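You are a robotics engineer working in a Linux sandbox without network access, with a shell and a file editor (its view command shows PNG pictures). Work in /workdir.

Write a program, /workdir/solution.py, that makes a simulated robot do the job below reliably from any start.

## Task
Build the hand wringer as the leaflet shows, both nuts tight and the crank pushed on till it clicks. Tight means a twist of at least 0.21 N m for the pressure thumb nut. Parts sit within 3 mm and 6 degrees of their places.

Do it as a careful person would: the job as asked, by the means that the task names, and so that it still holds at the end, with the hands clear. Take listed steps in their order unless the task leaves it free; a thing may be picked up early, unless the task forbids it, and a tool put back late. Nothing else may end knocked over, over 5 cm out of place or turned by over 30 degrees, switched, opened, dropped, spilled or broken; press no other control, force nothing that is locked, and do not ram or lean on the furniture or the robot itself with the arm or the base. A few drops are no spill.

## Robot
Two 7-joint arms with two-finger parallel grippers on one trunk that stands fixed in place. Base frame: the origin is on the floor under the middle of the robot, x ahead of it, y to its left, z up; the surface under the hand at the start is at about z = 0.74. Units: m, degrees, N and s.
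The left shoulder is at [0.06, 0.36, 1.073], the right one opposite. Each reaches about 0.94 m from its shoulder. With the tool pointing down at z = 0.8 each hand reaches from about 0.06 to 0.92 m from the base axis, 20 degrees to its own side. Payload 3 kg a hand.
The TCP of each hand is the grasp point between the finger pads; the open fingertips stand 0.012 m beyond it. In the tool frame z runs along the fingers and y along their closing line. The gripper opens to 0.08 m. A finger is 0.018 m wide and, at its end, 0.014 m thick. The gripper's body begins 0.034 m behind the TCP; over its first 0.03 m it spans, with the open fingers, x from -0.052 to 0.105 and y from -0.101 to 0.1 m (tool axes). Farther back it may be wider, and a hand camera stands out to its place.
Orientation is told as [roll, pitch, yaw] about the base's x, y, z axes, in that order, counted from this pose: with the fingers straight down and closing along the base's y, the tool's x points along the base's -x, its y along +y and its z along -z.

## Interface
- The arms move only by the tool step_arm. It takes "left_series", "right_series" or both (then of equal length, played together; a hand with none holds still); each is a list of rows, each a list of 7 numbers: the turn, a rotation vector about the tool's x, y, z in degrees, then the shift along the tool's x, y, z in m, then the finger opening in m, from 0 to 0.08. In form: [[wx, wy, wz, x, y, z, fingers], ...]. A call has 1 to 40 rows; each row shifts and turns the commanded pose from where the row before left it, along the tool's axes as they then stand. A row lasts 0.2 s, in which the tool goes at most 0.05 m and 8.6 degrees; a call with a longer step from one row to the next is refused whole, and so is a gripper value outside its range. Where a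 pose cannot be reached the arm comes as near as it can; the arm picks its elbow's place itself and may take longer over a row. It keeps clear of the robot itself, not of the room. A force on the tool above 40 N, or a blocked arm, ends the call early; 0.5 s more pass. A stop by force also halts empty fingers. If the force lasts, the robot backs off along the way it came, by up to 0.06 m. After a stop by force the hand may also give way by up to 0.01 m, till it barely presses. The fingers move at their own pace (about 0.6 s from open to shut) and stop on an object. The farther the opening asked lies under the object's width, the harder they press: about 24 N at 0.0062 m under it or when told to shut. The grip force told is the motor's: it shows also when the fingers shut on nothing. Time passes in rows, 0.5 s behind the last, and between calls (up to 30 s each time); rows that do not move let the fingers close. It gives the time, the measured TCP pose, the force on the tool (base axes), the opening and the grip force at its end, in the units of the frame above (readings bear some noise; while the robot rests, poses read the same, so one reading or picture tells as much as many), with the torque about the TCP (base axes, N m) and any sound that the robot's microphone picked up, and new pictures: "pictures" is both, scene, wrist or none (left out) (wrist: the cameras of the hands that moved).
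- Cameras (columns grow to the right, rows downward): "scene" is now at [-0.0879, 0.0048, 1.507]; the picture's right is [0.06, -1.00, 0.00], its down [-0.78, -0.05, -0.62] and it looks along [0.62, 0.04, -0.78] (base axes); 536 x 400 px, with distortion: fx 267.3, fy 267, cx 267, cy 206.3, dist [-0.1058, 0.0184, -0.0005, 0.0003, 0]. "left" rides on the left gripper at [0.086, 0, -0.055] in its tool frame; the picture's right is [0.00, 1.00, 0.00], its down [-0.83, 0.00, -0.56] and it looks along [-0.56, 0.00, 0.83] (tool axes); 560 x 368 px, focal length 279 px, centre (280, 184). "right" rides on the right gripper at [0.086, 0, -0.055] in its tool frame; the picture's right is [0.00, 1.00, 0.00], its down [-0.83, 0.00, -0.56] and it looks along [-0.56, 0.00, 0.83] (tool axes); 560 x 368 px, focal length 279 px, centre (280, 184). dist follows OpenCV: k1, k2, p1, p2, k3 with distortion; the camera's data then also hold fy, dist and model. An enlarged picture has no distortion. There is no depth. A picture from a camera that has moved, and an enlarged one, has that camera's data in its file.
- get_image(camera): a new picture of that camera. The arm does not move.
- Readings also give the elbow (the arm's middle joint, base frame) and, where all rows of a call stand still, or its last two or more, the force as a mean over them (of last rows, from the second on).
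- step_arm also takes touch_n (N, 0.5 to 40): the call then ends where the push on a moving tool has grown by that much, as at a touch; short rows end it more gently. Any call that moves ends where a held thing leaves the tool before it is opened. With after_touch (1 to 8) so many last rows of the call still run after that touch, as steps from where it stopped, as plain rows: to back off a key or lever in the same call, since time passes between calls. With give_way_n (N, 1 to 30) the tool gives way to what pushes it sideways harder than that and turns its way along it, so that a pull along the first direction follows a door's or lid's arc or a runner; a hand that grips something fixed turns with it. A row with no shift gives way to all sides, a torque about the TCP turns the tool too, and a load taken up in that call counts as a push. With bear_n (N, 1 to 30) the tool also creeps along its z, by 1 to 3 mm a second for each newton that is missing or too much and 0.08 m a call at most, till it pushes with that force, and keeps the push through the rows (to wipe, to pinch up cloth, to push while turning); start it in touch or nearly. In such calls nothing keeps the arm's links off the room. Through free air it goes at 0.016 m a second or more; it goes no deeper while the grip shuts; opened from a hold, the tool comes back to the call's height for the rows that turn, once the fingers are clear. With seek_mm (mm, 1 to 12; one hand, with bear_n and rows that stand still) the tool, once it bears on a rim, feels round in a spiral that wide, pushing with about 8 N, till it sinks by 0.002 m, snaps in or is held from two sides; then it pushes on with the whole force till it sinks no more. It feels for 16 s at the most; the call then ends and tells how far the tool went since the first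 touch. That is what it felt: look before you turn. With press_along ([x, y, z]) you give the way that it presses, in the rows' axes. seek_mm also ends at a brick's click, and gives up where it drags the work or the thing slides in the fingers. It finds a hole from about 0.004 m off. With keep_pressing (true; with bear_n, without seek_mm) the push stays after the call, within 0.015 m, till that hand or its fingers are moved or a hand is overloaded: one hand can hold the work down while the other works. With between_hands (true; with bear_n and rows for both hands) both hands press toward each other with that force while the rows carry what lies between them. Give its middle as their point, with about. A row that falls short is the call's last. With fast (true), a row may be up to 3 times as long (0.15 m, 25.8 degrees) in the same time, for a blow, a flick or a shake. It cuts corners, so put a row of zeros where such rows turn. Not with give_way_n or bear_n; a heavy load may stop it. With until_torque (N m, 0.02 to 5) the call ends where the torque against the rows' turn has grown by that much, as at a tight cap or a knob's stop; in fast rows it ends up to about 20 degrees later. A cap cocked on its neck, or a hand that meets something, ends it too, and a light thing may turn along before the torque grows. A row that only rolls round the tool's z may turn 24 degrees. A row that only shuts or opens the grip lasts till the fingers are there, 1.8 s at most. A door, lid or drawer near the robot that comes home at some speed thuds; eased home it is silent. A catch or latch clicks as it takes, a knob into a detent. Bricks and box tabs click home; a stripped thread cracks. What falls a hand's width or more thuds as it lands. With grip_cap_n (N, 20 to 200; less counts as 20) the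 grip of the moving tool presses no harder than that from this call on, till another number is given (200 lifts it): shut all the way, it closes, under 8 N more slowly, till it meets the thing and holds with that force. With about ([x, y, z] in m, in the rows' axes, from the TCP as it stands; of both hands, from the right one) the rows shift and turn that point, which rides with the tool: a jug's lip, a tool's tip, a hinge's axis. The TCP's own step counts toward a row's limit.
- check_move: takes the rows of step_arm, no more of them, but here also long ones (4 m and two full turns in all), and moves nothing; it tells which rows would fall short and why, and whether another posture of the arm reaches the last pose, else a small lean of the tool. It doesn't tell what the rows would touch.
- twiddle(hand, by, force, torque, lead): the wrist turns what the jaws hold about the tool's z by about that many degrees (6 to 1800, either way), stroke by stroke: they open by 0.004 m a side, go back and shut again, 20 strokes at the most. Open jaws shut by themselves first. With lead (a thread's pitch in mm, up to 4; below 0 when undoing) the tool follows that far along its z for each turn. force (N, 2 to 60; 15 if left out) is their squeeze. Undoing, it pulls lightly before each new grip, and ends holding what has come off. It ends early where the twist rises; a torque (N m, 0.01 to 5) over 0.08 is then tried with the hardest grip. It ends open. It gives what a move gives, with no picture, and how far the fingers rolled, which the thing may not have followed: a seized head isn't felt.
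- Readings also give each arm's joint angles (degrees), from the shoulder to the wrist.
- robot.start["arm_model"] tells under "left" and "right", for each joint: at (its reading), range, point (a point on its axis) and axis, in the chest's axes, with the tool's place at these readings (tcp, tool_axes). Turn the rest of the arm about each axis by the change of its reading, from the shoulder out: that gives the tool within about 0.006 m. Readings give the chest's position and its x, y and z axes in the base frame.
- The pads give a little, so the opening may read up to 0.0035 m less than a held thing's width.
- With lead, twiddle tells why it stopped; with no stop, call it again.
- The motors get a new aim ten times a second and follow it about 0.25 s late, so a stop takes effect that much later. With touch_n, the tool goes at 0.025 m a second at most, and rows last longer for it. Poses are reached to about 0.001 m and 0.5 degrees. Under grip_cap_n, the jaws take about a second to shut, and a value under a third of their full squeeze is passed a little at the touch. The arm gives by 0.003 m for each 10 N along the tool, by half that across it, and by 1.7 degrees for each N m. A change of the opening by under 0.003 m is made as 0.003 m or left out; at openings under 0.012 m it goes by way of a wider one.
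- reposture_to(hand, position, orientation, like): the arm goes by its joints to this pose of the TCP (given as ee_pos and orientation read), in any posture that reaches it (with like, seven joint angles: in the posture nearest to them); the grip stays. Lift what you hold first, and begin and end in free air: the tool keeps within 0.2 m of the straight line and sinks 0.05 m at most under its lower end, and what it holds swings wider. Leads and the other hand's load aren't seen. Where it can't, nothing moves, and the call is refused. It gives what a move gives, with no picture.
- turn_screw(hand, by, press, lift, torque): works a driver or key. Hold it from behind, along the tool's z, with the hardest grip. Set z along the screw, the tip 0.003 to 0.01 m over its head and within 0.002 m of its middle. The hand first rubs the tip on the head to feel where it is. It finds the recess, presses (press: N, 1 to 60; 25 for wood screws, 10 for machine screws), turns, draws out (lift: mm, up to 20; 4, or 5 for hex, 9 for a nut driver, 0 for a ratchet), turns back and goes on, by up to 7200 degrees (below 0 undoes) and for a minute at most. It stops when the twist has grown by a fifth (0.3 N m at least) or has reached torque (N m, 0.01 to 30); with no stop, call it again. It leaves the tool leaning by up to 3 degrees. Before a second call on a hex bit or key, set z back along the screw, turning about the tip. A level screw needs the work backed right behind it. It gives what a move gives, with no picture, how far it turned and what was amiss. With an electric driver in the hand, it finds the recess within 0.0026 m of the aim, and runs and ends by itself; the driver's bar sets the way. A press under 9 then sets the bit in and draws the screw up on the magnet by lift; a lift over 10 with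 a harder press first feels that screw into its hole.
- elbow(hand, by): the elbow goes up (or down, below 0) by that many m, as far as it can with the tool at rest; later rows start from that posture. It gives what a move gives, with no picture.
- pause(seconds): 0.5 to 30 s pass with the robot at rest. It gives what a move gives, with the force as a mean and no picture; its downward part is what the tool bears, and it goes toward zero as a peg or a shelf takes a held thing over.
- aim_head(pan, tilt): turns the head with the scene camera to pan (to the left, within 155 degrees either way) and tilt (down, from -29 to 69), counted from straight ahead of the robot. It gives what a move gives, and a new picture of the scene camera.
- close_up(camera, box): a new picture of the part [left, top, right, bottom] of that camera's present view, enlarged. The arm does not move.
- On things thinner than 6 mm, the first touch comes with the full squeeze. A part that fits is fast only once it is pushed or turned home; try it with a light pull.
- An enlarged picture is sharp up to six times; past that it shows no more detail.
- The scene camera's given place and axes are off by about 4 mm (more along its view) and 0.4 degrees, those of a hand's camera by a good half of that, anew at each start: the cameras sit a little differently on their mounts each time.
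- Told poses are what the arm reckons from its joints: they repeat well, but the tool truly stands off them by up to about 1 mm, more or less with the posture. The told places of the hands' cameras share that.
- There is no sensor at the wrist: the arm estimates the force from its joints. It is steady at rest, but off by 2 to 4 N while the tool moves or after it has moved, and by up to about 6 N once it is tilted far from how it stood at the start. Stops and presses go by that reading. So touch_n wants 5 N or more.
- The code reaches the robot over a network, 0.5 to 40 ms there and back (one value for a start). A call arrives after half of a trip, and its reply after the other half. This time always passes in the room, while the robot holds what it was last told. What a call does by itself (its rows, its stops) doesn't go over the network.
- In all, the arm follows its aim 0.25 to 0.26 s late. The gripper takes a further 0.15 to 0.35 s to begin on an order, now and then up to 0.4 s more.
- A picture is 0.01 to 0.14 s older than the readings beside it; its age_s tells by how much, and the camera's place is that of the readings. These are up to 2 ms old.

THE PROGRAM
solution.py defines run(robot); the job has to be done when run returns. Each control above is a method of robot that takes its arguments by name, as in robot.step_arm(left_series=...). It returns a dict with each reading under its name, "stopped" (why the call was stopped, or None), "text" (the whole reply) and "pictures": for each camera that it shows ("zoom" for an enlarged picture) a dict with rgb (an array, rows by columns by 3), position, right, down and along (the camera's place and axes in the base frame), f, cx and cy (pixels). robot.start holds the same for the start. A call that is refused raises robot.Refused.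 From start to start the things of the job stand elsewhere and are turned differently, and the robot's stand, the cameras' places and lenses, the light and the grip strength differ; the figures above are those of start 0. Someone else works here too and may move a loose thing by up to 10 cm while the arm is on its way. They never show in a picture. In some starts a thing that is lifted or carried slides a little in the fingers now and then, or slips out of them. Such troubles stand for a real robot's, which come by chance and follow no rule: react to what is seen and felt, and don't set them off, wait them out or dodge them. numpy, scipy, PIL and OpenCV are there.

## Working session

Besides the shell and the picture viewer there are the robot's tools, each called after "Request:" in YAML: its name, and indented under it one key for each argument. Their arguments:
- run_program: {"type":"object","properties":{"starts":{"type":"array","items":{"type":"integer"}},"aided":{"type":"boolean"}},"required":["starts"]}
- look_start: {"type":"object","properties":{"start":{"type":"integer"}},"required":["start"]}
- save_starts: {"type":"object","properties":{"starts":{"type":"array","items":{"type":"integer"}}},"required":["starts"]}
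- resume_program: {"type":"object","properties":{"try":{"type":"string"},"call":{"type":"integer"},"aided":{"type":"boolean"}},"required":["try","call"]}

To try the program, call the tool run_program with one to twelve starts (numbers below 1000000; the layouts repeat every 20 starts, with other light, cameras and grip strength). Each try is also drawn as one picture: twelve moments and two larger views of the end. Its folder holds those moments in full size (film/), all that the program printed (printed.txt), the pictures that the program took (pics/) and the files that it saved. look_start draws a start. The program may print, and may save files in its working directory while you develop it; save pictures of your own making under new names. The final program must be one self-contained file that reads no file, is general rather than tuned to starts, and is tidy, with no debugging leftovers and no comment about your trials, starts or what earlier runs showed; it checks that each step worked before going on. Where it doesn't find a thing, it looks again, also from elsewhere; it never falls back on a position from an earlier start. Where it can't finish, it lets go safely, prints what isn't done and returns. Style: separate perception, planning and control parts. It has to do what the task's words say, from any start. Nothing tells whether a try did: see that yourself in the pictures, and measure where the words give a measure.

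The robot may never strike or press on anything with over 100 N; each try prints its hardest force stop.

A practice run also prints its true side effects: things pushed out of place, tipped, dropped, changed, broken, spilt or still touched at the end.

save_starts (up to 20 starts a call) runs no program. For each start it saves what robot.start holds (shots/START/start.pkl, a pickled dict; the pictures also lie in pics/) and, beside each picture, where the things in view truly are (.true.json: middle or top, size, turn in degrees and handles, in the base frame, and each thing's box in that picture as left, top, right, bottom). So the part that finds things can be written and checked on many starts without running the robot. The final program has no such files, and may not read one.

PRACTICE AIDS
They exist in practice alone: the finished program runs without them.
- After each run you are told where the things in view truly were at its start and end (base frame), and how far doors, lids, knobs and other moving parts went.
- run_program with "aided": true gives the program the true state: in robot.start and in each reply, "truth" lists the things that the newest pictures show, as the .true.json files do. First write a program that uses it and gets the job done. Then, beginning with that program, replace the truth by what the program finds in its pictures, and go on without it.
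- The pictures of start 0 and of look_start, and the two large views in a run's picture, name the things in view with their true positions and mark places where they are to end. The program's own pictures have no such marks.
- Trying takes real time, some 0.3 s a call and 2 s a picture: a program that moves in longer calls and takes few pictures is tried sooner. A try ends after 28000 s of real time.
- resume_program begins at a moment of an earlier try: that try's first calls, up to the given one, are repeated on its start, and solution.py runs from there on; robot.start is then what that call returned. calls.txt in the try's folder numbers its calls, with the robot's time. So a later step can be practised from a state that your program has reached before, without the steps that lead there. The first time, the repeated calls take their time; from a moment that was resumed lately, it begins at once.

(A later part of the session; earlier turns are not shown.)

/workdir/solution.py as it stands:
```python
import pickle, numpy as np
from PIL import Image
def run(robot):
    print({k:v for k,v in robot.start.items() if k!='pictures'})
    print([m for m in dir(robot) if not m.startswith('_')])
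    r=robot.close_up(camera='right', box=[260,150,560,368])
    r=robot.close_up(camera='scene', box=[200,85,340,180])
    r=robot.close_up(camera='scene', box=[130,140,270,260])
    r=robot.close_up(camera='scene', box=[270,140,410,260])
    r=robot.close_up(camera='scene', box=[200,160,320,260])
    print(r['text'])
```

View /tmp/m0.png

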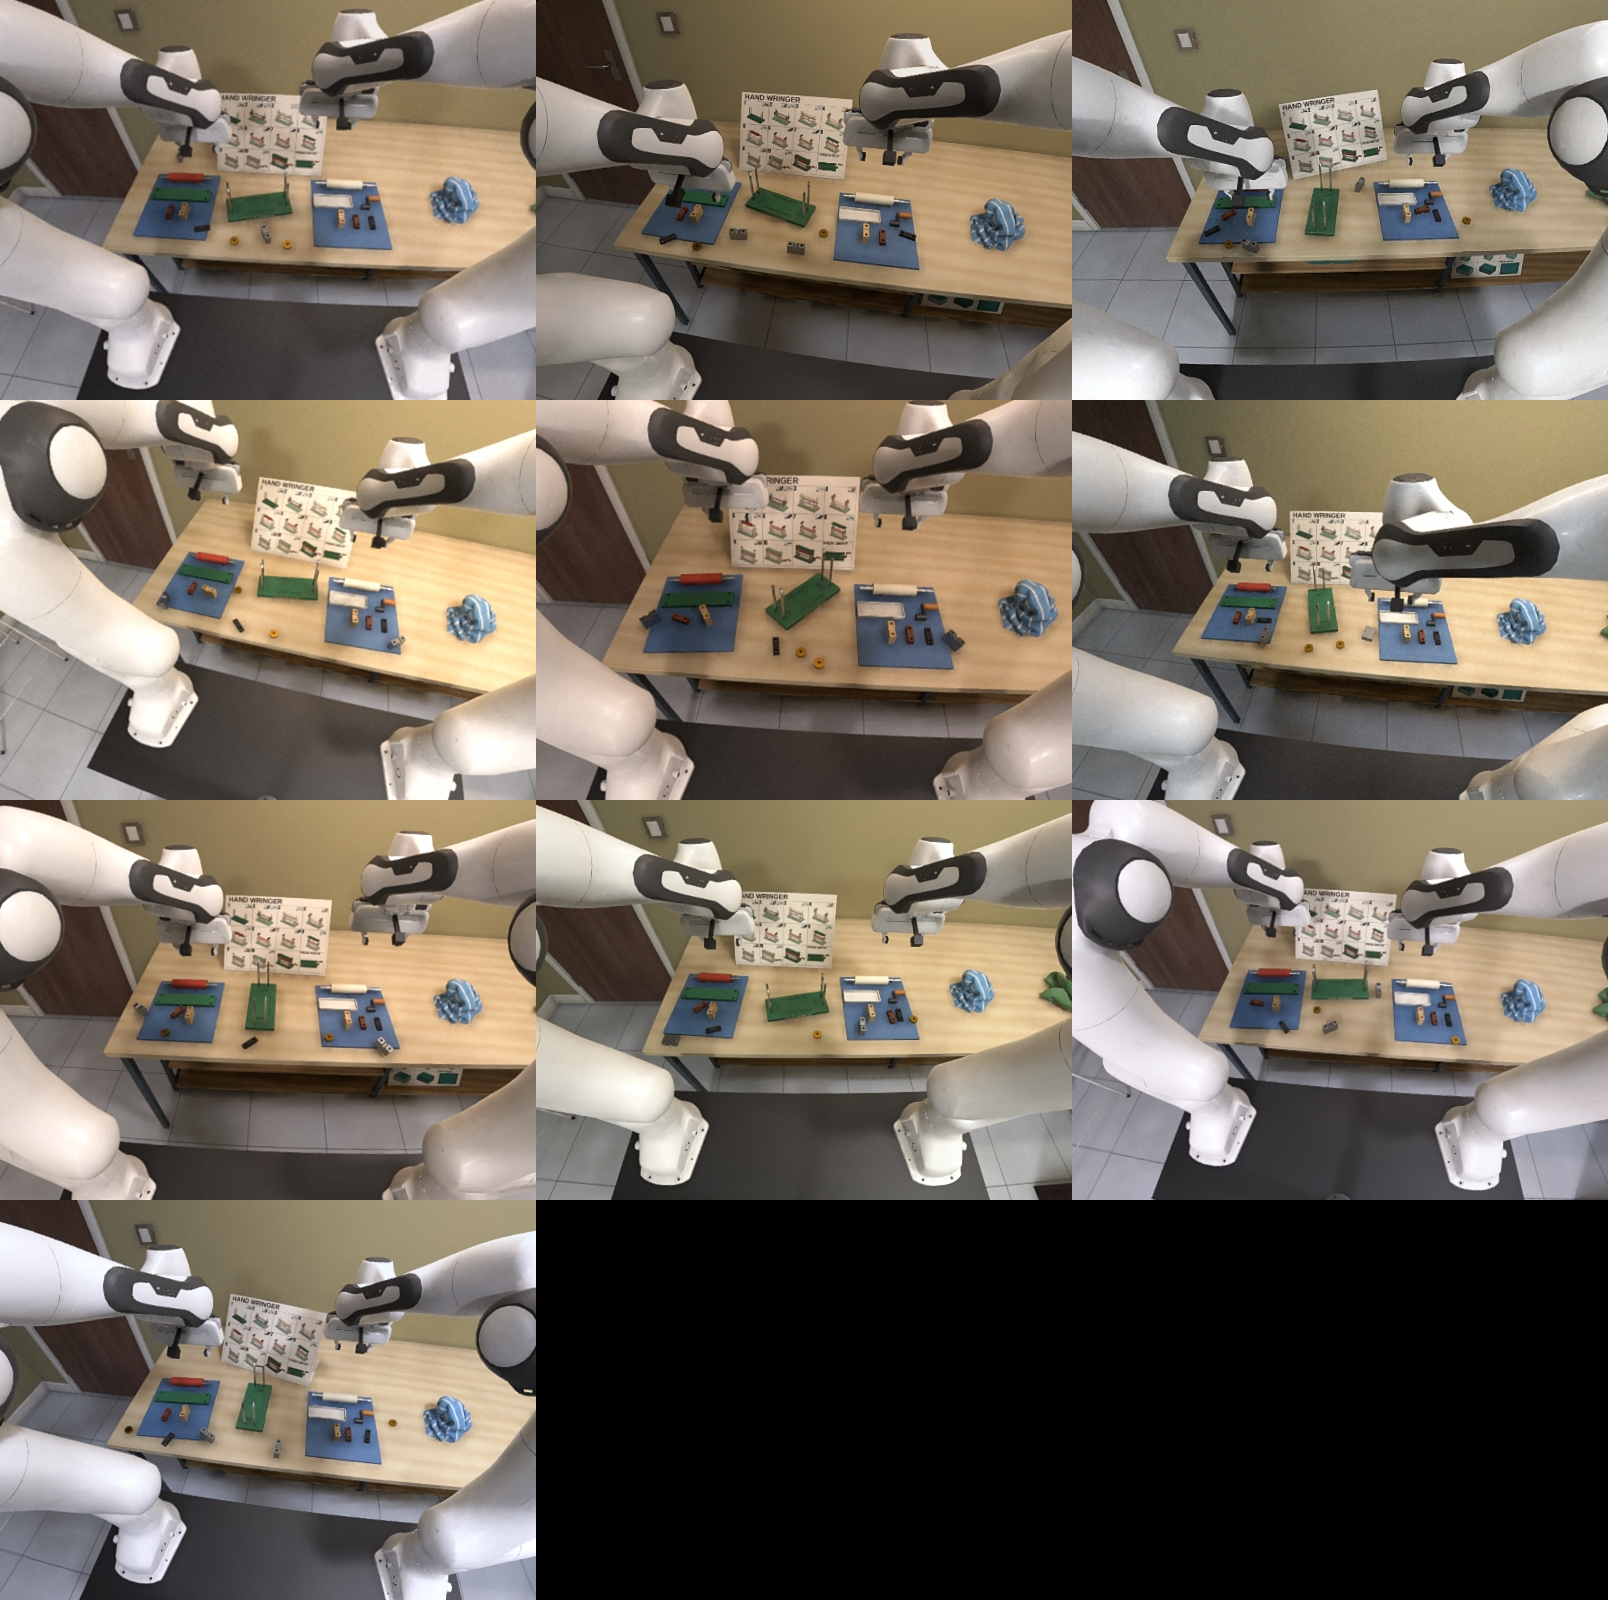

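View /tmp/m1.png

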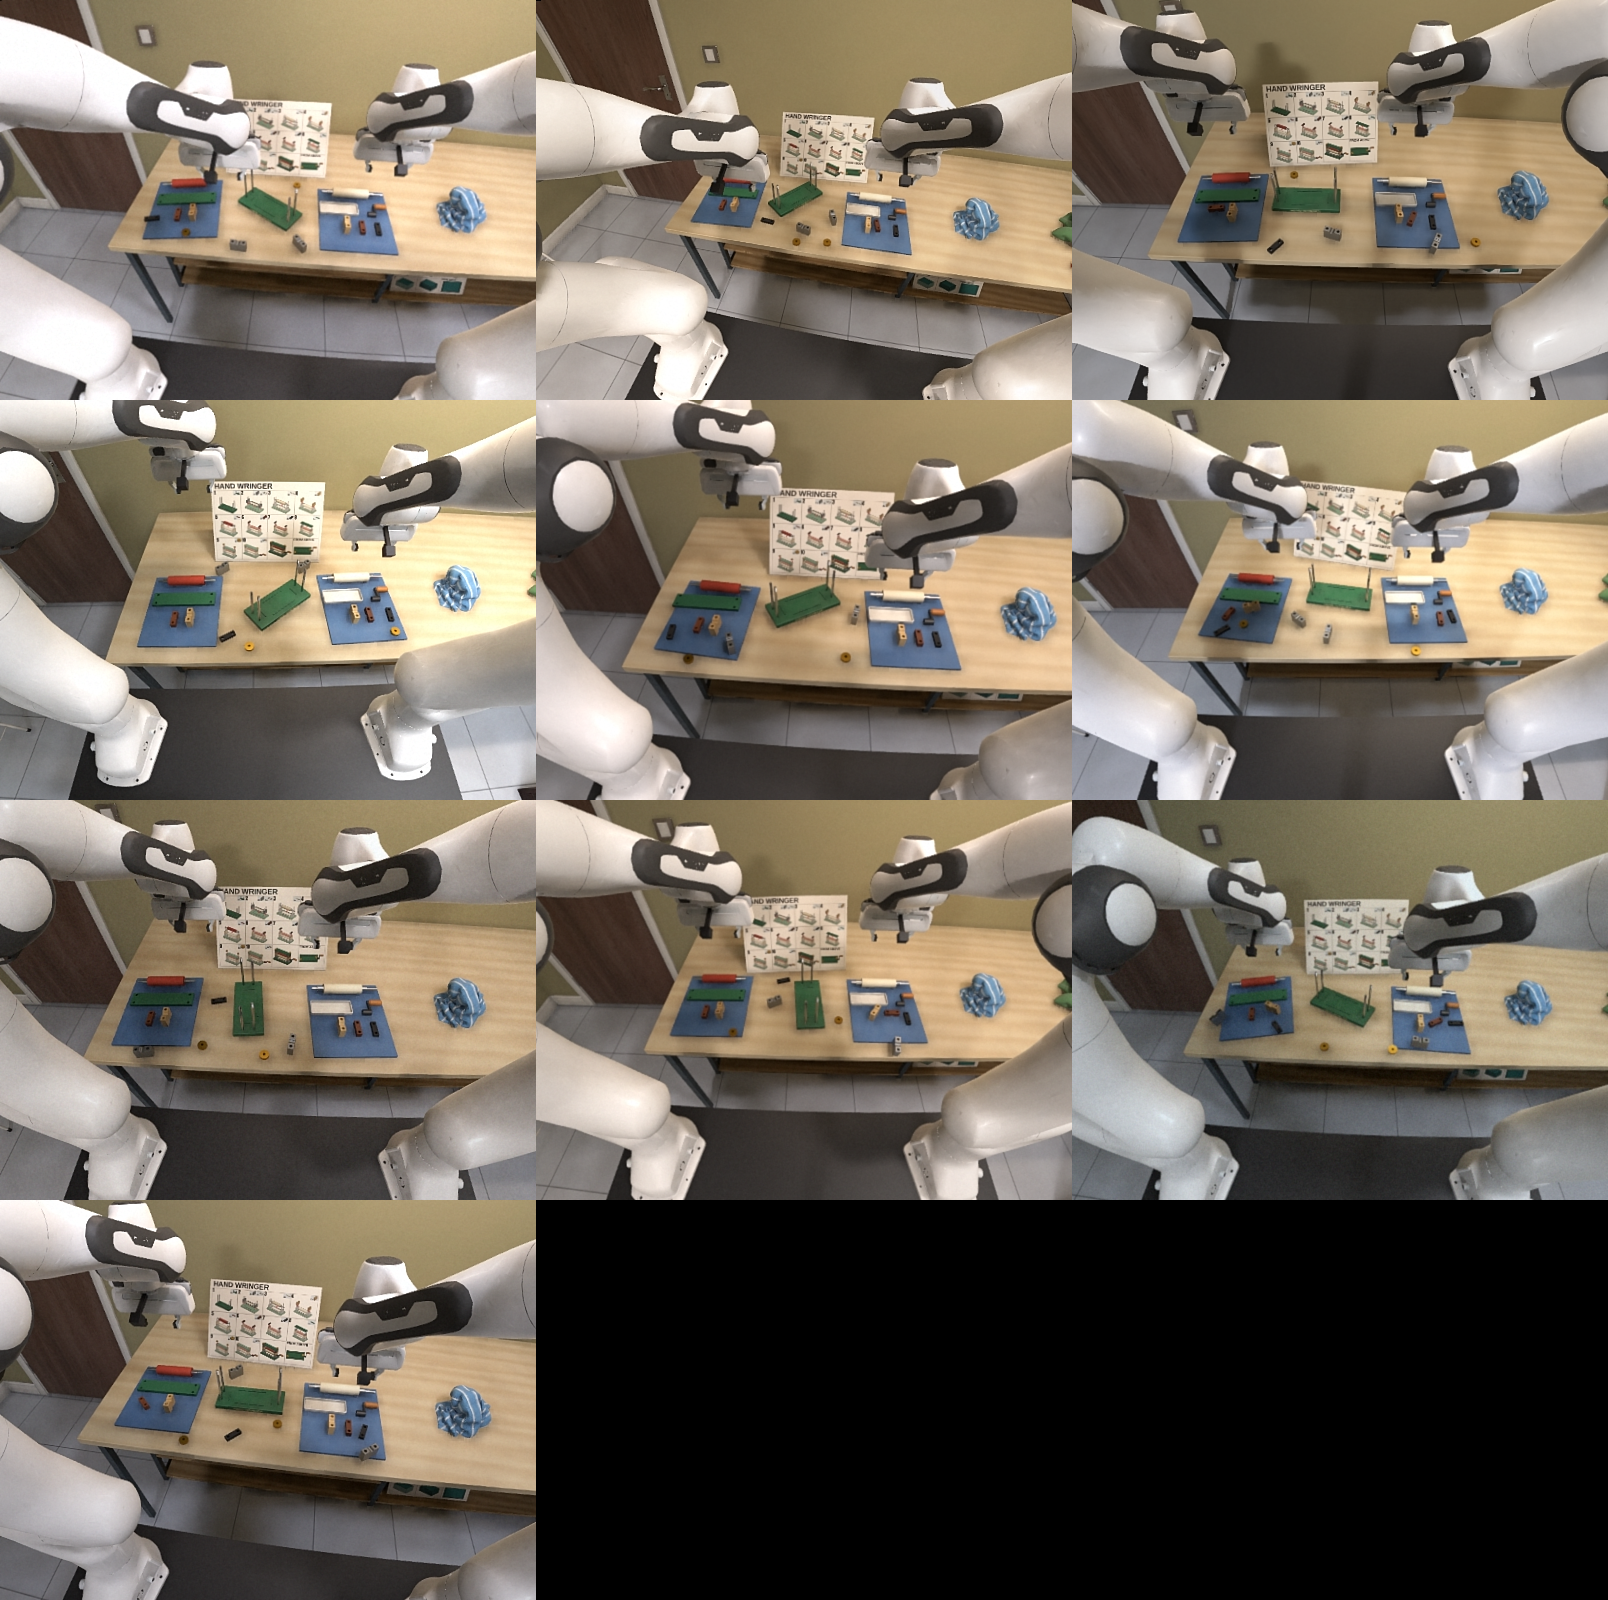

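```bash
cd /workdir; cat > /tmp/lay.py <<'EOF'
import json,glob,pickle
ab={'wringer bed':'BED','lower bearing block':'low','middle bearing block':'mid','top bearing block':'top','rubber buffer':'buf','drip tray':'tray','cream drive roller':'cream','red top roller':'red','top bar':'bar','pressure thumb nut':'nut','crank':'crank'}
for s in range(20):
    d=json.load(open(f'shots/{s}/pics/000_scene.true.json'))['things']
    o=[]
    for t in d:
        n=ab.get(t['name'],t['name'])
        if n in('BED','low','nut','cream','red','crank') or (t['tilt'] not in (0,)):
            c=t['centre']
            o.append(f"{n}({c[0]:.2f},{c[1]:.2f},{t['yaw']:.0f}"+(f",T{t['tilt']}" if t['tilt'] and n not in('cream','red','crank') else '')+")")
    print(s,len(d),' '.join(o))
EOF
python3 /tmp/lay.py
```

```text
0 16 BED(0.50,0.08,-77) low(0.75,0.45,-84) low(0.38,0.05,113) cream(0.61,-0.24,0) red(0.61,0.38,0) nut(0.35,0.15,81) nut(0.35,-0.02,77) crank(0.53,-0.33,67)
1 16 BED(0.64,0.19,-106) low(0.47,0.11,179) buf(0.44,0.53,35,T17) low(0.49,0.30,6) cream(0.72,-0.14,0) red(0.72,0.50,0) nut(0.43,0.42,-9) nut(0.55,0.03,-32) crank(0.64,-0.22,67)
2 16 BED(0.69,0.04,-6) low(0.53,0.28,-23) low(0.82,-0.10,61) cream(0.81,-0.29,0) red(0.81,0.33,0) nut(0.54,0.35,-117,T17) nut(0.62,-0.47,10) crank(0.73,-0.38,67)
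3 16 BED(0.55,0.09,100) low(0.36,0.52,-76) low(0.39,-0.31,-143) cream(0.62,-0.19,3) red(0.61,0.43,0) nut(0.49,0.28,25) nut(0.34,0.10,-20) crank(0.54,-0.28,69)
4 16 BED(0.57,0.05,137) low(0.45,0.50,-130) low(0.43,-0.38,138,T19) cream(0.61,-0.24,0) red(0.62,0.39,5) nut(0.38,0.05,156) nut(0.34,-0.01,93) crank(0.53,-0.33,67)
5 16 BED(0.66,0.16,-167) low(0.48,0.33,90) low(0.56,-0.03,73,T90) cream(0.72,-0.18,2) red(0.73,0.46,3) nut(0.47,0.18,120) nut(0.49,0.07,-47) crank(0.64,-0.27,69)
6 16 BED(0.68,0.04,179) low(0.62,0.48,-30,T12) low(0.49,-0.35,-51,T17) cream(0.77,-0.29,0) red(0.76,0.33,0) nut(0.52,0.36,-47) nut(0.53,-0.18,-86) crank(0.69,-0.38,67)
7 16 BED(0.49,0.02,101) low(0.34,0.46,-163,T90) low(0.39,-0.21,-94) cream(0.61,-0.29,0) red(0.62,0.36,-4) nut(0.37,-0.06,-104) nut(0.43,-0.41,127) crank(0.53,-0.38,67)
8 16 BED(0.57,0.06,-84) low(0.38,0.07,-147) low(0.57,-0.10,-86) cream(0.61,-0.29,0) red(0.62,0.34,4) nut(0.46,0.13,-123) nut(0.36,-0.37,136) crank(0.54,-0.38,67)
9 16 BED(0.54,0.14,179) low(0.37,0.29,-23,T14) buf(0.34,0.43,-115,T14) low(0.36,0.04,87) cream(0.61,-0.19,0) red(0.62,0.45,4) nut(0.36,0.59,151) nut(0.53,-0.39,23) crank(0.54,-0.28,67)
10 16 BED(0.67,0.07,56) low(0.48,0.16,176) low(0.51,-0.04,129) cream(0.77,-0.24,0) red(0.76,0.40,8) nut(0.52,0.34,45) nut(0.81,-0.03,76) crank(0.69,-0.33,67)
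11 16 BED(0.71,0.21,-41) low(0.54,0.14,164) low(0.62,0.04,111) cream(0.76,-0.14,0) red(0.77,0.50,4) nut(0.48,0.16,137) nut(0.50,0.04,130) crank(0.69,-0.23,67)
12 16 BED(0.58,0.12,-90) low(0.44,0.03,-17) low(0.40,-0.29,-117) cream(0.67,-0.24,0) red(0.67,0.41,3) nut(0.70,0.18,-82) nut(0.42,-0.42,105) crank(0.58,-0.33,67)
13 16 BED(0.46,-0.06,128) low(0.63,0.15,-141) low(0.64,-0.16,38) cream(0.57,-0.34,2) red(0.56,0.28,0) nut(0.30,0.04,61) nut(0.34,-0.44,30) crank(0.49,-0.43,69)
14 16 BED(0.62,0.05,-60) low(0.43,0.25,-69) low(0.58,-0.12,-104) cream(0.66,-0.29,0) red(0.67,0.33,-4) nut(0.38,0.36,22) nut(0.42,-0.09,100) crank(0.58,-0.38,67)
15 16 BED(0.60,0.00,80) low(0.43,0.04,-101) low(0.48,0.14,-42) cream(0.67,-0.29,0) red(0.67,0.32,-6) nut(0.46,0.33,-88) nut(0.37,-0.24,117) crank(0.58,-0.38,67)
16 16 BED(0.52,0.10,5) low(0.33,0.40,-171) low(0.38,-0.05,80) cream(0.61,-0.24,2) red(0.62,0.41,3) nut(0.36,0.23,-64) nut(0.34,0.03,146) crank(0.53,-0.33,69)
17 16 BED(0.56,-0.01,5) low(0.56,0.12,28) low(0.37,-0.30,-97,T10) cream(0.66,-0.29,0) red(0.67,0.36,1) nut(0.42,0.25,43) nut(0.49,-0.11,51) crank(0.58,-0.38,67)
18 16 BED(0.63,0.02,62) low(0.53,0.47,49,T18) low(0.46,-0.24,-10) cream(0.70,-0.30,-3) red(0.73,0.37,11) nut(0.44,0.08,-150) nut(0.44,-0.15,-5,T16) crank(0.62,-0.38,63)
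19 16 BED(0.64,0.17,-90) low(0.76,0.25,43) low(0.46,-0.21,35) cream(0.71,-0.14,0) red(0.73,0.48,1) nut(0.44,0.35,59) nut(0.54,0.07,-120) crank(0.64,-0.23,67)
```

```bash
mkdir -p /workdir/dev /workdir/notes; cd /workdir; cat > dev/x_base.py <<'EOF'
import pickle, time, numpy as np, cv2
from scipy.spatial.transform import Rotation as Rot
R0=np.diag([-1.,1,-1])
def ori(r=0,p=0,y=0): return Rot.from_euler('xyz',[r,p,y],degrees=True).as_matrix()@R0
class X:
    def __init__(s,robot):
        s.r=robot; s.last=robot.start; s.w={'left':0.08,'right':0.08}; s.n=0
    def pose(s,h):
        return np.array(s.last[h+'_ee_pos']), ori(*s.last[h+'_orientation'])
    def rows(s,h,p,R,w=None,step=0.04,ang=7.5,frm=None):
        p0,Ra=frm or s.pose(h)
        w=s.w[h] if w is None else w
        p=np.array(p,float)
        rv=Rot.from_matrix(Ra.T@R).as_rotvec()
        n=int(max(1,np.ceil(np.linalg.norm(p-p0)/step),np.ceil(np.degrees(np.linalg.norm(rv))/ang)))
        out=[];Rc=Ra
        for i in range(n):
            d=Rc.T@((p-p0)/n)
            out.append([*map(float,np.degrees(rv)/n),*map(float,d),float(w)])
            Rc=Rc@Rot.from_rotvec(rv/n).as_matrix()
        return out
    def go(s,h,p,R=None,w=None,step=0.04,ang=7.5,hold=0,**kw):
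        if R is None: R=s.pose(h)[1]
        if w is not None: s.w[h]=w
        rows=s.rows(h,p,R,w,step,ang)+[[0,0,0,0,0,0,s.w[h]]]*hold
        for i in range(0,len(rows),40):
            s.last=s.r.step_arm(**{h+'_series':rows[i:i+40]},**kw)
            if s.last['stopped']: break
        q,Q=s.pose(h)
        print(f"{h} t={s.last['time']:.1f} ->",np.round(p,4),'err mm',np.round((q-p)*1e3,1),'deg',np.round(np.degrees(Rot.from_matrix(Q@R.T).as_rotvec()),2),'F',s.last[h+'_wrist_force'],'w',s.last[h+'_width'],s.last[h+'_finger_force'],'stop',s.last['stopped'], s.extra())
        return s.last
    def extra(s):
        return [l for l in s.last['text'].split('\n') if not l.startswith(('time','left_','right_','chest','head pan'))]
    def grip(s,h,w,**kw):
        s.w[h]=w
        s.last=s.r.step_arm(**{h+'_series':[[0,0,0,0,0,0,w]]*3},**kw)
        print(h,'grip',w,'->',s.last[h+'_width'],s.last[h+'_finger_force'],'F',s.last[h+'_wrist_force'],s.extra())
    def save(s,name,pic):
        pickle.dump(pic,open(name+'.pkl','wb'))
        cv2.imwrite(name+'.png',np.ascontiguousarray(pic['rgb'][:,:,::-1]))
    def img(s,cam,name):
        r=s.r.get_image(camera=cam); p=dict(r['pictures'][cam]); p['read']={k:v for k,v in r.items() if k not in('pictures','text')}; s.save(name,p); return p
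    def zoom(s,cam,box,name):
        r=s.r.close_up(camera=cam,box=[int(round(b)) for b in box]); p=dict(r['pictures']['zoom']); p['read']={k:v for k,v in r.items() if k not in('pictures','text')}; p['box']=box; s.save(name,p); return p
def proj(pic,P):
    d=np.asarray(P,float)-pic['position']
    z=d@pic['along']
    return np.stack([pic['cx']+pic['f']*(d@pic['right'])/z,pic['cy']+pic['f']*(d@pic['down'])/z],-1)
def lookpose(target,dist,tilt,yaw):
    """tool pose whose camera looks at target from dist, view tilted from vertical by tilt, heading yaw"""
    R=ori(0,34.2-tilt,yaw)
    al=R@np.array([-0.562,0,0.827])
    c=np.array(target)-al*dist
    return c-R@np.array([0.086,0,-0.055]),R
EOF
cat > dev/e1.py <<'EOF'
def run(robot):
    x=X(robot)
    t=time.time()
    x.go('left',[0.4,0.45,1.1],ori())
    x.go('right',[0.62,0.05,1.08],ori(0,-10,0))
    print(x.last['text'],time.time()-t)
    p=x.img('right','leaf')
    print({k:v for k,v in p.items() if k not in('rgb','read')},time.time()-t)
    for i in range(4):
        for j in range(3):
            l=100+i*90; tp=60+j*70
    x.go('right',[0.60,0.05,1.05],ori(0,-25,0))
    p=x.img('right','leaf2')
    print(robot.check_move(right_series=[[0,0,0,-0.5,0,0,0.08]])['text'])
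    print(robot.check_move(right_series=[[0,0,0,-0.05,0,0,0.08]]))
    x.zoom('scene',[200,85,340,180],'sc')
EOF
cat dev/x_base.py dev/e1.py > solution.py
```

```text
(no output)
```

Request:
run_program:
  starts: [0]

```text
start 0: the program ran to its end; ended at 5 s after 8 calls; force stops 0; side effects: none; picture: runs/003_start0/film.png
truly, at the start (base frame, m): wringer bed middle [0.501, 0.084, 0.815], turned -77.0 degrees; lower bearing block middle [0.753, 0.445, 0.759], turned -84.0 degrees; middle bearing block middle [0.448, 0.343, 0.767], turned -90.0 degrees; top bearing block middle [0.448, 0.399, 0.758], turned -90.0 degrees; rubber buffer middle [0.39, 0.268, 0.755], turned -165.0 degrees; lower bearing block middle [0.378, 0.05, 0.759], turned 113.0 degrees; middle bearing block middle [0.448, -0.203, 0.767], turned -90.0 degrees; top bearing block middle [0.448, -0.259, 0.758], turned -90.0 degrees; rubber buffer middle [0.448, -0.315, 0.755], turned -90.0 degrees; drip tray middle [0.535, -0.184, 0.756], turned -90.0 degrees; cream drive roller middle [0.614, -0.24, 0.767], turned 0.0 degrees; red top roller middle [0.614, 0.38, 0.767], turned 0.0 degrees; top bar middle [0.535, 0.38, 0.755], turned -90.0 degrees; pressure thumb nut middle [0.352, 0.153, 0.747], turned 81.0 degrees; pressure thumb nut middle [0.347, -0.023, 0.747], turned 77.0 degrees; crank middle [0.534, -0.325, 0.759], turned 67.0 degrees
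truly, at the end (base frame, m): wringer bed middle [0.501, 0.084, 0.815], turned -77.0 degrees; lower bearing block middle [0.753, 0.445, 0.759], turned -84.0 degrees; middle bearing block middle [0.448, 0.343, 0.767], turned -90.0 degrees; top bearing block middle [0.448, 0.399, 0.758], turned -90.0 degrees; rubber buffer middle [0.39, 0.268, 0.755], turned -165.0 degrees; lower bearing block middle [0.378, 0.05, 0.759], turned 113.0 degrees; middle bearing block middle [0.448, -0.203, 0.767], turned -90.0 degrees; top bearing block middle [0.448, -0.259, 0.758], turned -90.0 degrees; rubber buffer middle [0.448, -0.315, 0.755], turned -90.0 degrees; drip tray middle [0.535, -0.184, 0.756], turned -90.0 degrees; cream drive roller middle [0.614, -0.24, 0.767], turned 0.0 degrees; red top roller middle [0.614, 0.38, 0.767], turned 0.0 degrees; top bar middle [0.535, 0.38, 0.755], turned -90.0 degrees; pressure thumb nut middle [0.352, 0.153, 0.747], turned 81.0 degrees; pressure thumb nut middle [0.347, -0.023, 0.747], turned 77.0 degrees; crank middle [0.534, -0.325, 0.759], turned 67.0 degrees
left t=1.9 -> [0.4  0.45 1.1 ] err mm [-0.5 -0.2 -0.8] deg [-0.2 -0.1 -0. ] F [-0.1, 2.6, -1.3] w 0.0801 0.0 stop None ["left joints allow a turn about the tool's z of: [250.0, -190.0]"]
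right t=3.5 -> [0.62 0.05 1.08] err mm [ 0.   0.5 -0.2] deg [ 0.  -0.  -0.2] F [-1.2, -2.1, -0.8] w 0.0801 0.0 stop None ["right joints allow a turn about the tool's z of: [80.0, -270.0]"]
time: 3.5
left_ee_pos: [0.3997, 0.4493, 1.0995]
left_orientation: [0.0, 0.0, 0.0]
left_wrist_force: [-0.4, 1.3, -1.0]
left_torque: [-0.23, -0.03, -0.08]
left_width: 0.0801
left_finger_force: 0.1
left_joint angles: [-4.0, -37.3, -9.4, 149.0, -6.2, 68.1, -9.2]
left_elbow: [-0.0671, 0.365, 1.374]
right_ee_pos: [0.62, 0.0505, 1.0798]
right_orientation: [0.0, -10.0, -0.2]
right_wrist_force: [-1.2, -2.1, -0.8]
right_torque: [0.18, -0.21, 0.08]
right_width: 0.0801
right_finger_force: 0.0
right_joint angles: [27.4, 21.7, 12.2, 90.2, -12.2, 61.2, 43.8]
right_elbow: [0.2219, -0.2561, 1.3371]
right joints allow a turn about the tool's z of: [80.0, -270.0]
chest position: [-0.0002, -0.0002, 1.0728]
chest axes: [[1.0, 0.0, 0.0002], [0.0, 1.0, 0.0002], [-0.0002, -0.0002, 1.0]]
head pan, tilt: [3.6, 51.6] 2.226567029953003
{'position': array([0.5271, 0.0515, 1.1195]), 'right': array([3.1e-03, 1.0e+00, 9.0e-04]), 'down': array([ 0.7172, -0.0028,  0.6968]), 'along': array([ 0.6968, -0.0015, -0.7172]), 'f': 279.1, 'cx': 280.0, 'cy': 184.0, 'age_s': 0.054} 2.972350835800171
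right t=4.7 -> [0.6  0.05 1.05] err mm [ 0.2 -0.9  0.2] deg [-0.09 -0.    0.06] F [0.4, -0.5, 0.1] w 0.0801 0.1 stop None ["right joints allow a turn about the tool's z of: [60.0, -280.0]"]
right hand would fall short: row 1 (row 1: the arm is stretched; short by 0.285 m and 0.0 degrees; no clear posture reaches the last pose from here)
{'stopped': None, 'text': 'every row is in reach', 'every row is in reach': '', 'pictures': {}}
```

```bash
cd /workdir; ls runs/003_start0 runs/003_start0/pics; python3 -c "
from PIL import Image
W=Image.new('RGB',(1120,368))
for i,n in enumerate(['leaf','leaf2']): W.paste(Image.open(f'runs/003_start0/{n}.png').rotate(180),(560*i,0))
W.save('/tmp/a.png')"
```

```text
runs/003_start0:
calls.txt
film
film.png
leaf.pkl
leaf.png
leaf2.pkl
leaf2.png
pics
printed.txt
sc.pkl
sc.png
solution.py

runs/003_start0/pics:
000_left.json
000_left.png
000_right.json
000_right.png
000_scene.json
000_scene.png
003_right.json
003_right.png
005_right.json
005_right.png
008_zoom.json
008_zoom.png
```

View /tmp/a.png

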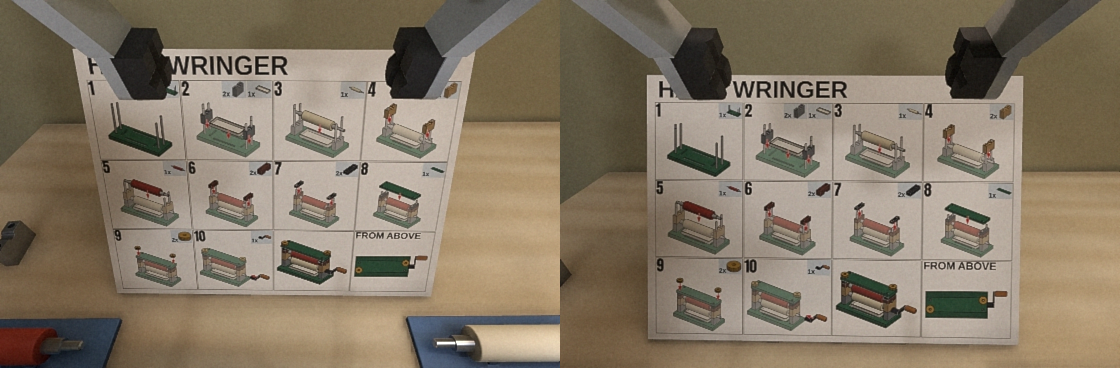

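```bash
cd /workdir; cat > dev/e1.py <<'EOF'
def run(robot):
    x=X(robot)
    x.go('left',[0.4,0.45,1.1],ori())
    x.go('right',[0.60,0.05,1.05],ori(0,-25,0))
    xs=[93,183,273,362,455]; ys=[102,181,260,340]
    for j in range(3):
        for i in range(4):
            cx=560-(xs[i]+xs[i+1])/2; cy=368-(ys[j]+ys[j+1])/2
            x.zoom('right',[cx-62,cy-41,cx+62,cy+41],f'panel{j*4+i:02d}')
    def look(h,t,d,tilt,yaw,name,half=None):
        p,R=lookpose(t,d,tilt,yaw)
        c=robot.check_move(**{h+'_series':x.rows(h,p,R,step=2,ang=170)})
        if 'every' not in c['text']: print(name,c['text'])
        if p[2]<0.93:
            q=x.pose(h)[0]; x.go(h,[q[0],q[1],max(q[2],0.95)]); x.go(h,[p[0],p[1],0.95],R)
        x.go(h,p,R)
        x.img(h,name)
        if half: x.zoom(h,[280-half,184-half*368/560,280+half,184+half*368/560],name+'_z')
    look('right',[0.501,0.084,0.8],0.3,5,0,'bed_top',140)
    look('right',[0.501,0.084,0.8],0.3,55,13,'bed_front',140)
    look('right',[0.501,0.084,0.8],0.3,55,90,'bed_side',140)
    look('right',[0.534,-0.325,0.76],0.2,5,0,'crank_top',80)
    look('right',[0.534,-0.325,0.76],0.2,60,-80,'crank_a',80)
    look('right',[0.534,-0.325,0.76],0.2,60,80,'crank_b',80)
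    look('right',[0.614,-0.345,0.767],0.2,60,60,'cream_end',50)
    look('right',[0.614,-0.24,0.767],0.22,5,0,'cream_top',170)
    look('right',[0.448,-0.26,0.76],0.2,5,0,'blocks_top',130)
    look('right',[0.448,-0.26,0.76],0.22,60,70,'blocks_side',80)
EOF
cat dev/x_base.py dev/e1.py > solution.py
```

```text
(no output)
```

Request:
run_program:
  starts: [0]

```text
start 0: the program ran to its end; ended at 49 s after 68 calls; force stops 0; side effects: none; picture: runs/004_start0/film.png
truly, at the start (base frame, m): wringer bed middle [0.501, 0.084, 0.815], turned -77.0 degrees; lower bearing block middle [0.753, 0.445, 0.759], turned -84.0 degrees; middle bearing block middle [0.448, 0.343, 0.767], turned -90.0 degrees; top bearing block middle [0.448, 0.399, 0.758], turned -90.0 degrees; rubber buffer middle [0.39, 0.268, 0.755], turned -165.0 degrees; lower bearing block middle [0.378, 0.05, 0.759], turned 113.0 degrees; middle bearing block middle [0.448, -0.203, 0.767], turned -90.0 degrees; top bearing block middle [0.448, -0.259, 0.758], turned -90.0 degrees; rubber buffer middle [0.448, -0.315, 0.755], turned -90.0 degrees; drip tray middle [0.535, -0.184, 0.756], turned -90.0 degrees; cream drive roller middle [0.614, -0.24, 0.767], turned 0.0 degrees; red top roller middle [0.614, 0.38, 0.767], turned 0.0 degrees; top bar middle [0.535, 0.38, 0.755], turned -90.0 degrees; pressure thumb nut middle [0.352, 0.153, 0.747], turned 81.0 degrees; pressure thumb nut middle [0.347, -0.023, 0.747], turned 77.0 degrees; crank middle [0.534, -0.325, 0.759], turned 67.0 degrees
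truly, at the end (base frame, m): wringer bed middle [0.501, 0.084, 0.815], turned -77.0 degrees; lower bearing block middle [0.753, 0.445, 0.759], turned -84.0 degrees; middle bearing block middle [0.448, 0.343, 0.767], turned -90.0 degrees; top bearing block middle [0.448, 0.399, 0.758], turned -90.0 degrees; rubber buffer middle [0.39, 0.268, 0.755], turned -165.0 degrees; lower bearing block middle [0.378, 0.05, 0.759], turned 113.0 degrees; middle bearing block middle [0.448, -0.203, 0.767], turned -90.0 degrees; top bearing block middle [0.448, -0.259, 0.758], turned -90.0 degrees; rubber buffer middle [0.448, -0.315, 0.755], turned -90.0 degrees; drip tray middle [0.535, -0.184, 0.756], turned -90.0 degrees; cream drive roller middle [0.614, -0.24, 0.767], turned 0.0 degrees; red top roller middle [0.614, 0.38, 0.767], turned 0.0 degrees; top bar middle [0.535, 0.38, 0.755], turned -90.0 degrees; pressure thumb nut middle [0.352, 0.153, 0.747], turned 81.0 degrees; pressure thumb nut middle [0.347, -0.023, 0.747], turned 77.0 degrees; crank middle [0.534, -0.325, 0.759], turned 67.0 degrees
.2, 0.1, -0.3] w 0.0801 0.1 stop None ["right joints allow a turn about the tool's z of: [240.0, -150.0]"]
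right t=33.1 -> [ 0.5211 -0.3946  0.95  ] err mm [-0.6  0.1 -0.8] deg [-0.11 -0.07 -0.24] F [1.2, -0.4, 0.0] w 0.0801 0.0 stop None ["right joints allow a turn about the tool's z of: [250.0, -90.0]"]
right t=34.3 -> [ 0.5781 -0.4072  0.95  ] err mm [0.8 0.1 0. ] deg [ 0.31  0.34 -0.08] F [0.2, -0.5, 0.0] w 0.0801 0.0 stop None ["right joints allow a turn about the tool's z of: [220.0, -110.0]"]
right t=35.4 -> [ 0.5781 -0.4072  0.8549] err mm [ 0.4  0.2 -0.1] deg [-0.18 -0.31  0.13] F [-0.2, 0.5, -0.1] w 0.0801 0.1 stop None ["right joints allow a turn about the tool's z of: [230.0, -170.0]"]
right t=36.6 -> [ 0.5785 -0.407   0.95  ] err mm [-0.5 -1.1 -0.5] deg [-0.09  0.05 -0.1 ] F [0.3, -1.7, -0.9] w 0.0801 0.0 stop None ["right joints allow a turn about the tool's z of: [220.0, -110.0]"]
right t=39.4 -> [ 0.6431 -0.24    0.95  ] err mm [-0.7  0.8  1. ] deg [ 0.  -0.1  0. ] F [1.6, -0.7, -1.0] w 0.0801 0.0 stop None ["right joints allow a turn about the tool's z of: [90.0, -260.0]"]
right t=40.3 -> [ 0.6431 -0.24    0.8962] err mm [0.5 0.1 0.3] deg [0.17 0.   0.2 ] F [0.5, -1.4, -0.7] w 0.0801 0.1 stop None ["right joints allow a turn about the tool's z of: [90.0, -250.0]"]
right t=41.4 -> [ 0.6436 -0.2399  0.95  ] err mm [-0.6 -0.6  0.1] deg [ 0.  -0.2  0. ] F [1.3, -0.7, -3.2] w 0.0801 0.1 stop None ["right joints allow a turn about the tool's z of: [90.0, -260.0]"]
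right t=42.9 -> [ 0.4788 -0.26    0.95  ] err mm [ 0.3 -0.5  0.3] deg [-0.   0.1  0.3] F [2.1, -0.9, -2.3] w 0.0801 0.0 stop None ["right joints allow a turn about the tool's z of: [100.0, -270.0]"]
right t=44.0 -> [ 0.4788 -0.26    0.8693] err mm [-0.   1.3  0.2] deg [-0.09  0.5  -0.15] F [0.7, -0.6, -1.9] w 0.0801 0.1 stop None ["right joints allow a turn about the tool's z of: [100.0, -270.0]"]
right t=45.3 -> [ 0.4788 -0.2587  0.95  ] err mm [-1.1 -0.3 -0.5] deg [-0.  -0.4  0. ] F [0.4, -1.2, -1.8] w 0.0801 0.1 stop None ["right joints allow a turn about the tool's z of: [100.0, -270.0]"]
right t=48.2 -> [ 0.4175 -0.3438  0.95  ] err mm [0.2 0.2 0.6] deg [ 0.12  0.05 -0.06] F [0.9, -0.8, 1.0] w 0.0801 0.0 stop None ["right joints allow a turn about the tool's z of: [220.0, -180.0]"]
right t=49.3 -> [ 0.4175 -0.3438  0.8579] err mm [ 0.1 -1.   0.6] deg [ 0.03  0.08 -0.16] F [0.2, -1.6, -0.9] w 0.0801 0.0 stop None ["right joints allow a turn about the tool's z of: [240.0, -170.0]"]
```

```bash
cd /workdir; cat > dev/mont.py <<'EOF'
#!/usr/bin/env python3
"""mont.py out cols [-r] [-s scale] files..."""
import sys
from PIL import Image, ImageDraw
a=sys.argv[1:]; out=a.pop(0); cols=int(a.pop(0)); rot=False; sc=1
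while a[0].startswith('-'):
    o=a.pop(0)
    if o=='-r': rot=True
    if o=='-s': sc=float(a.pop(0))
ims=[Image.open(f).convert('RGB') for f in a]
if rot: ims=[i.rotate(180) for i in ims]
ims=[i.resize((int(i.width*sc),int(i.height*sc)),Image.LANCZOS) for i in ims]
w=max(i.width for i in ims);h=max(i.height for i in ims)
W=Image.new('RGB',(w*cols,h*((len(ims)+cols-1)//cols)))
for k,(i,f) in enumerate(zip(ims,a)):
    ImageDraw.Draw(i).text((3,3),f.split('/')[-1][:-4],fill=(255,255,0))
    W.paste(i,((k%cols)*w,(k//cols)*h))
W.save(out)
EOF
chmod +x dev/mont.py; R=$(ls -d runs/* | tail -1); dev/mont.py /tmp/a.png 3 -r $R/panel*.png; dev/mont.py /tmp/b.png 3 -r $R/*_z.png
```

```text
(no output)
```

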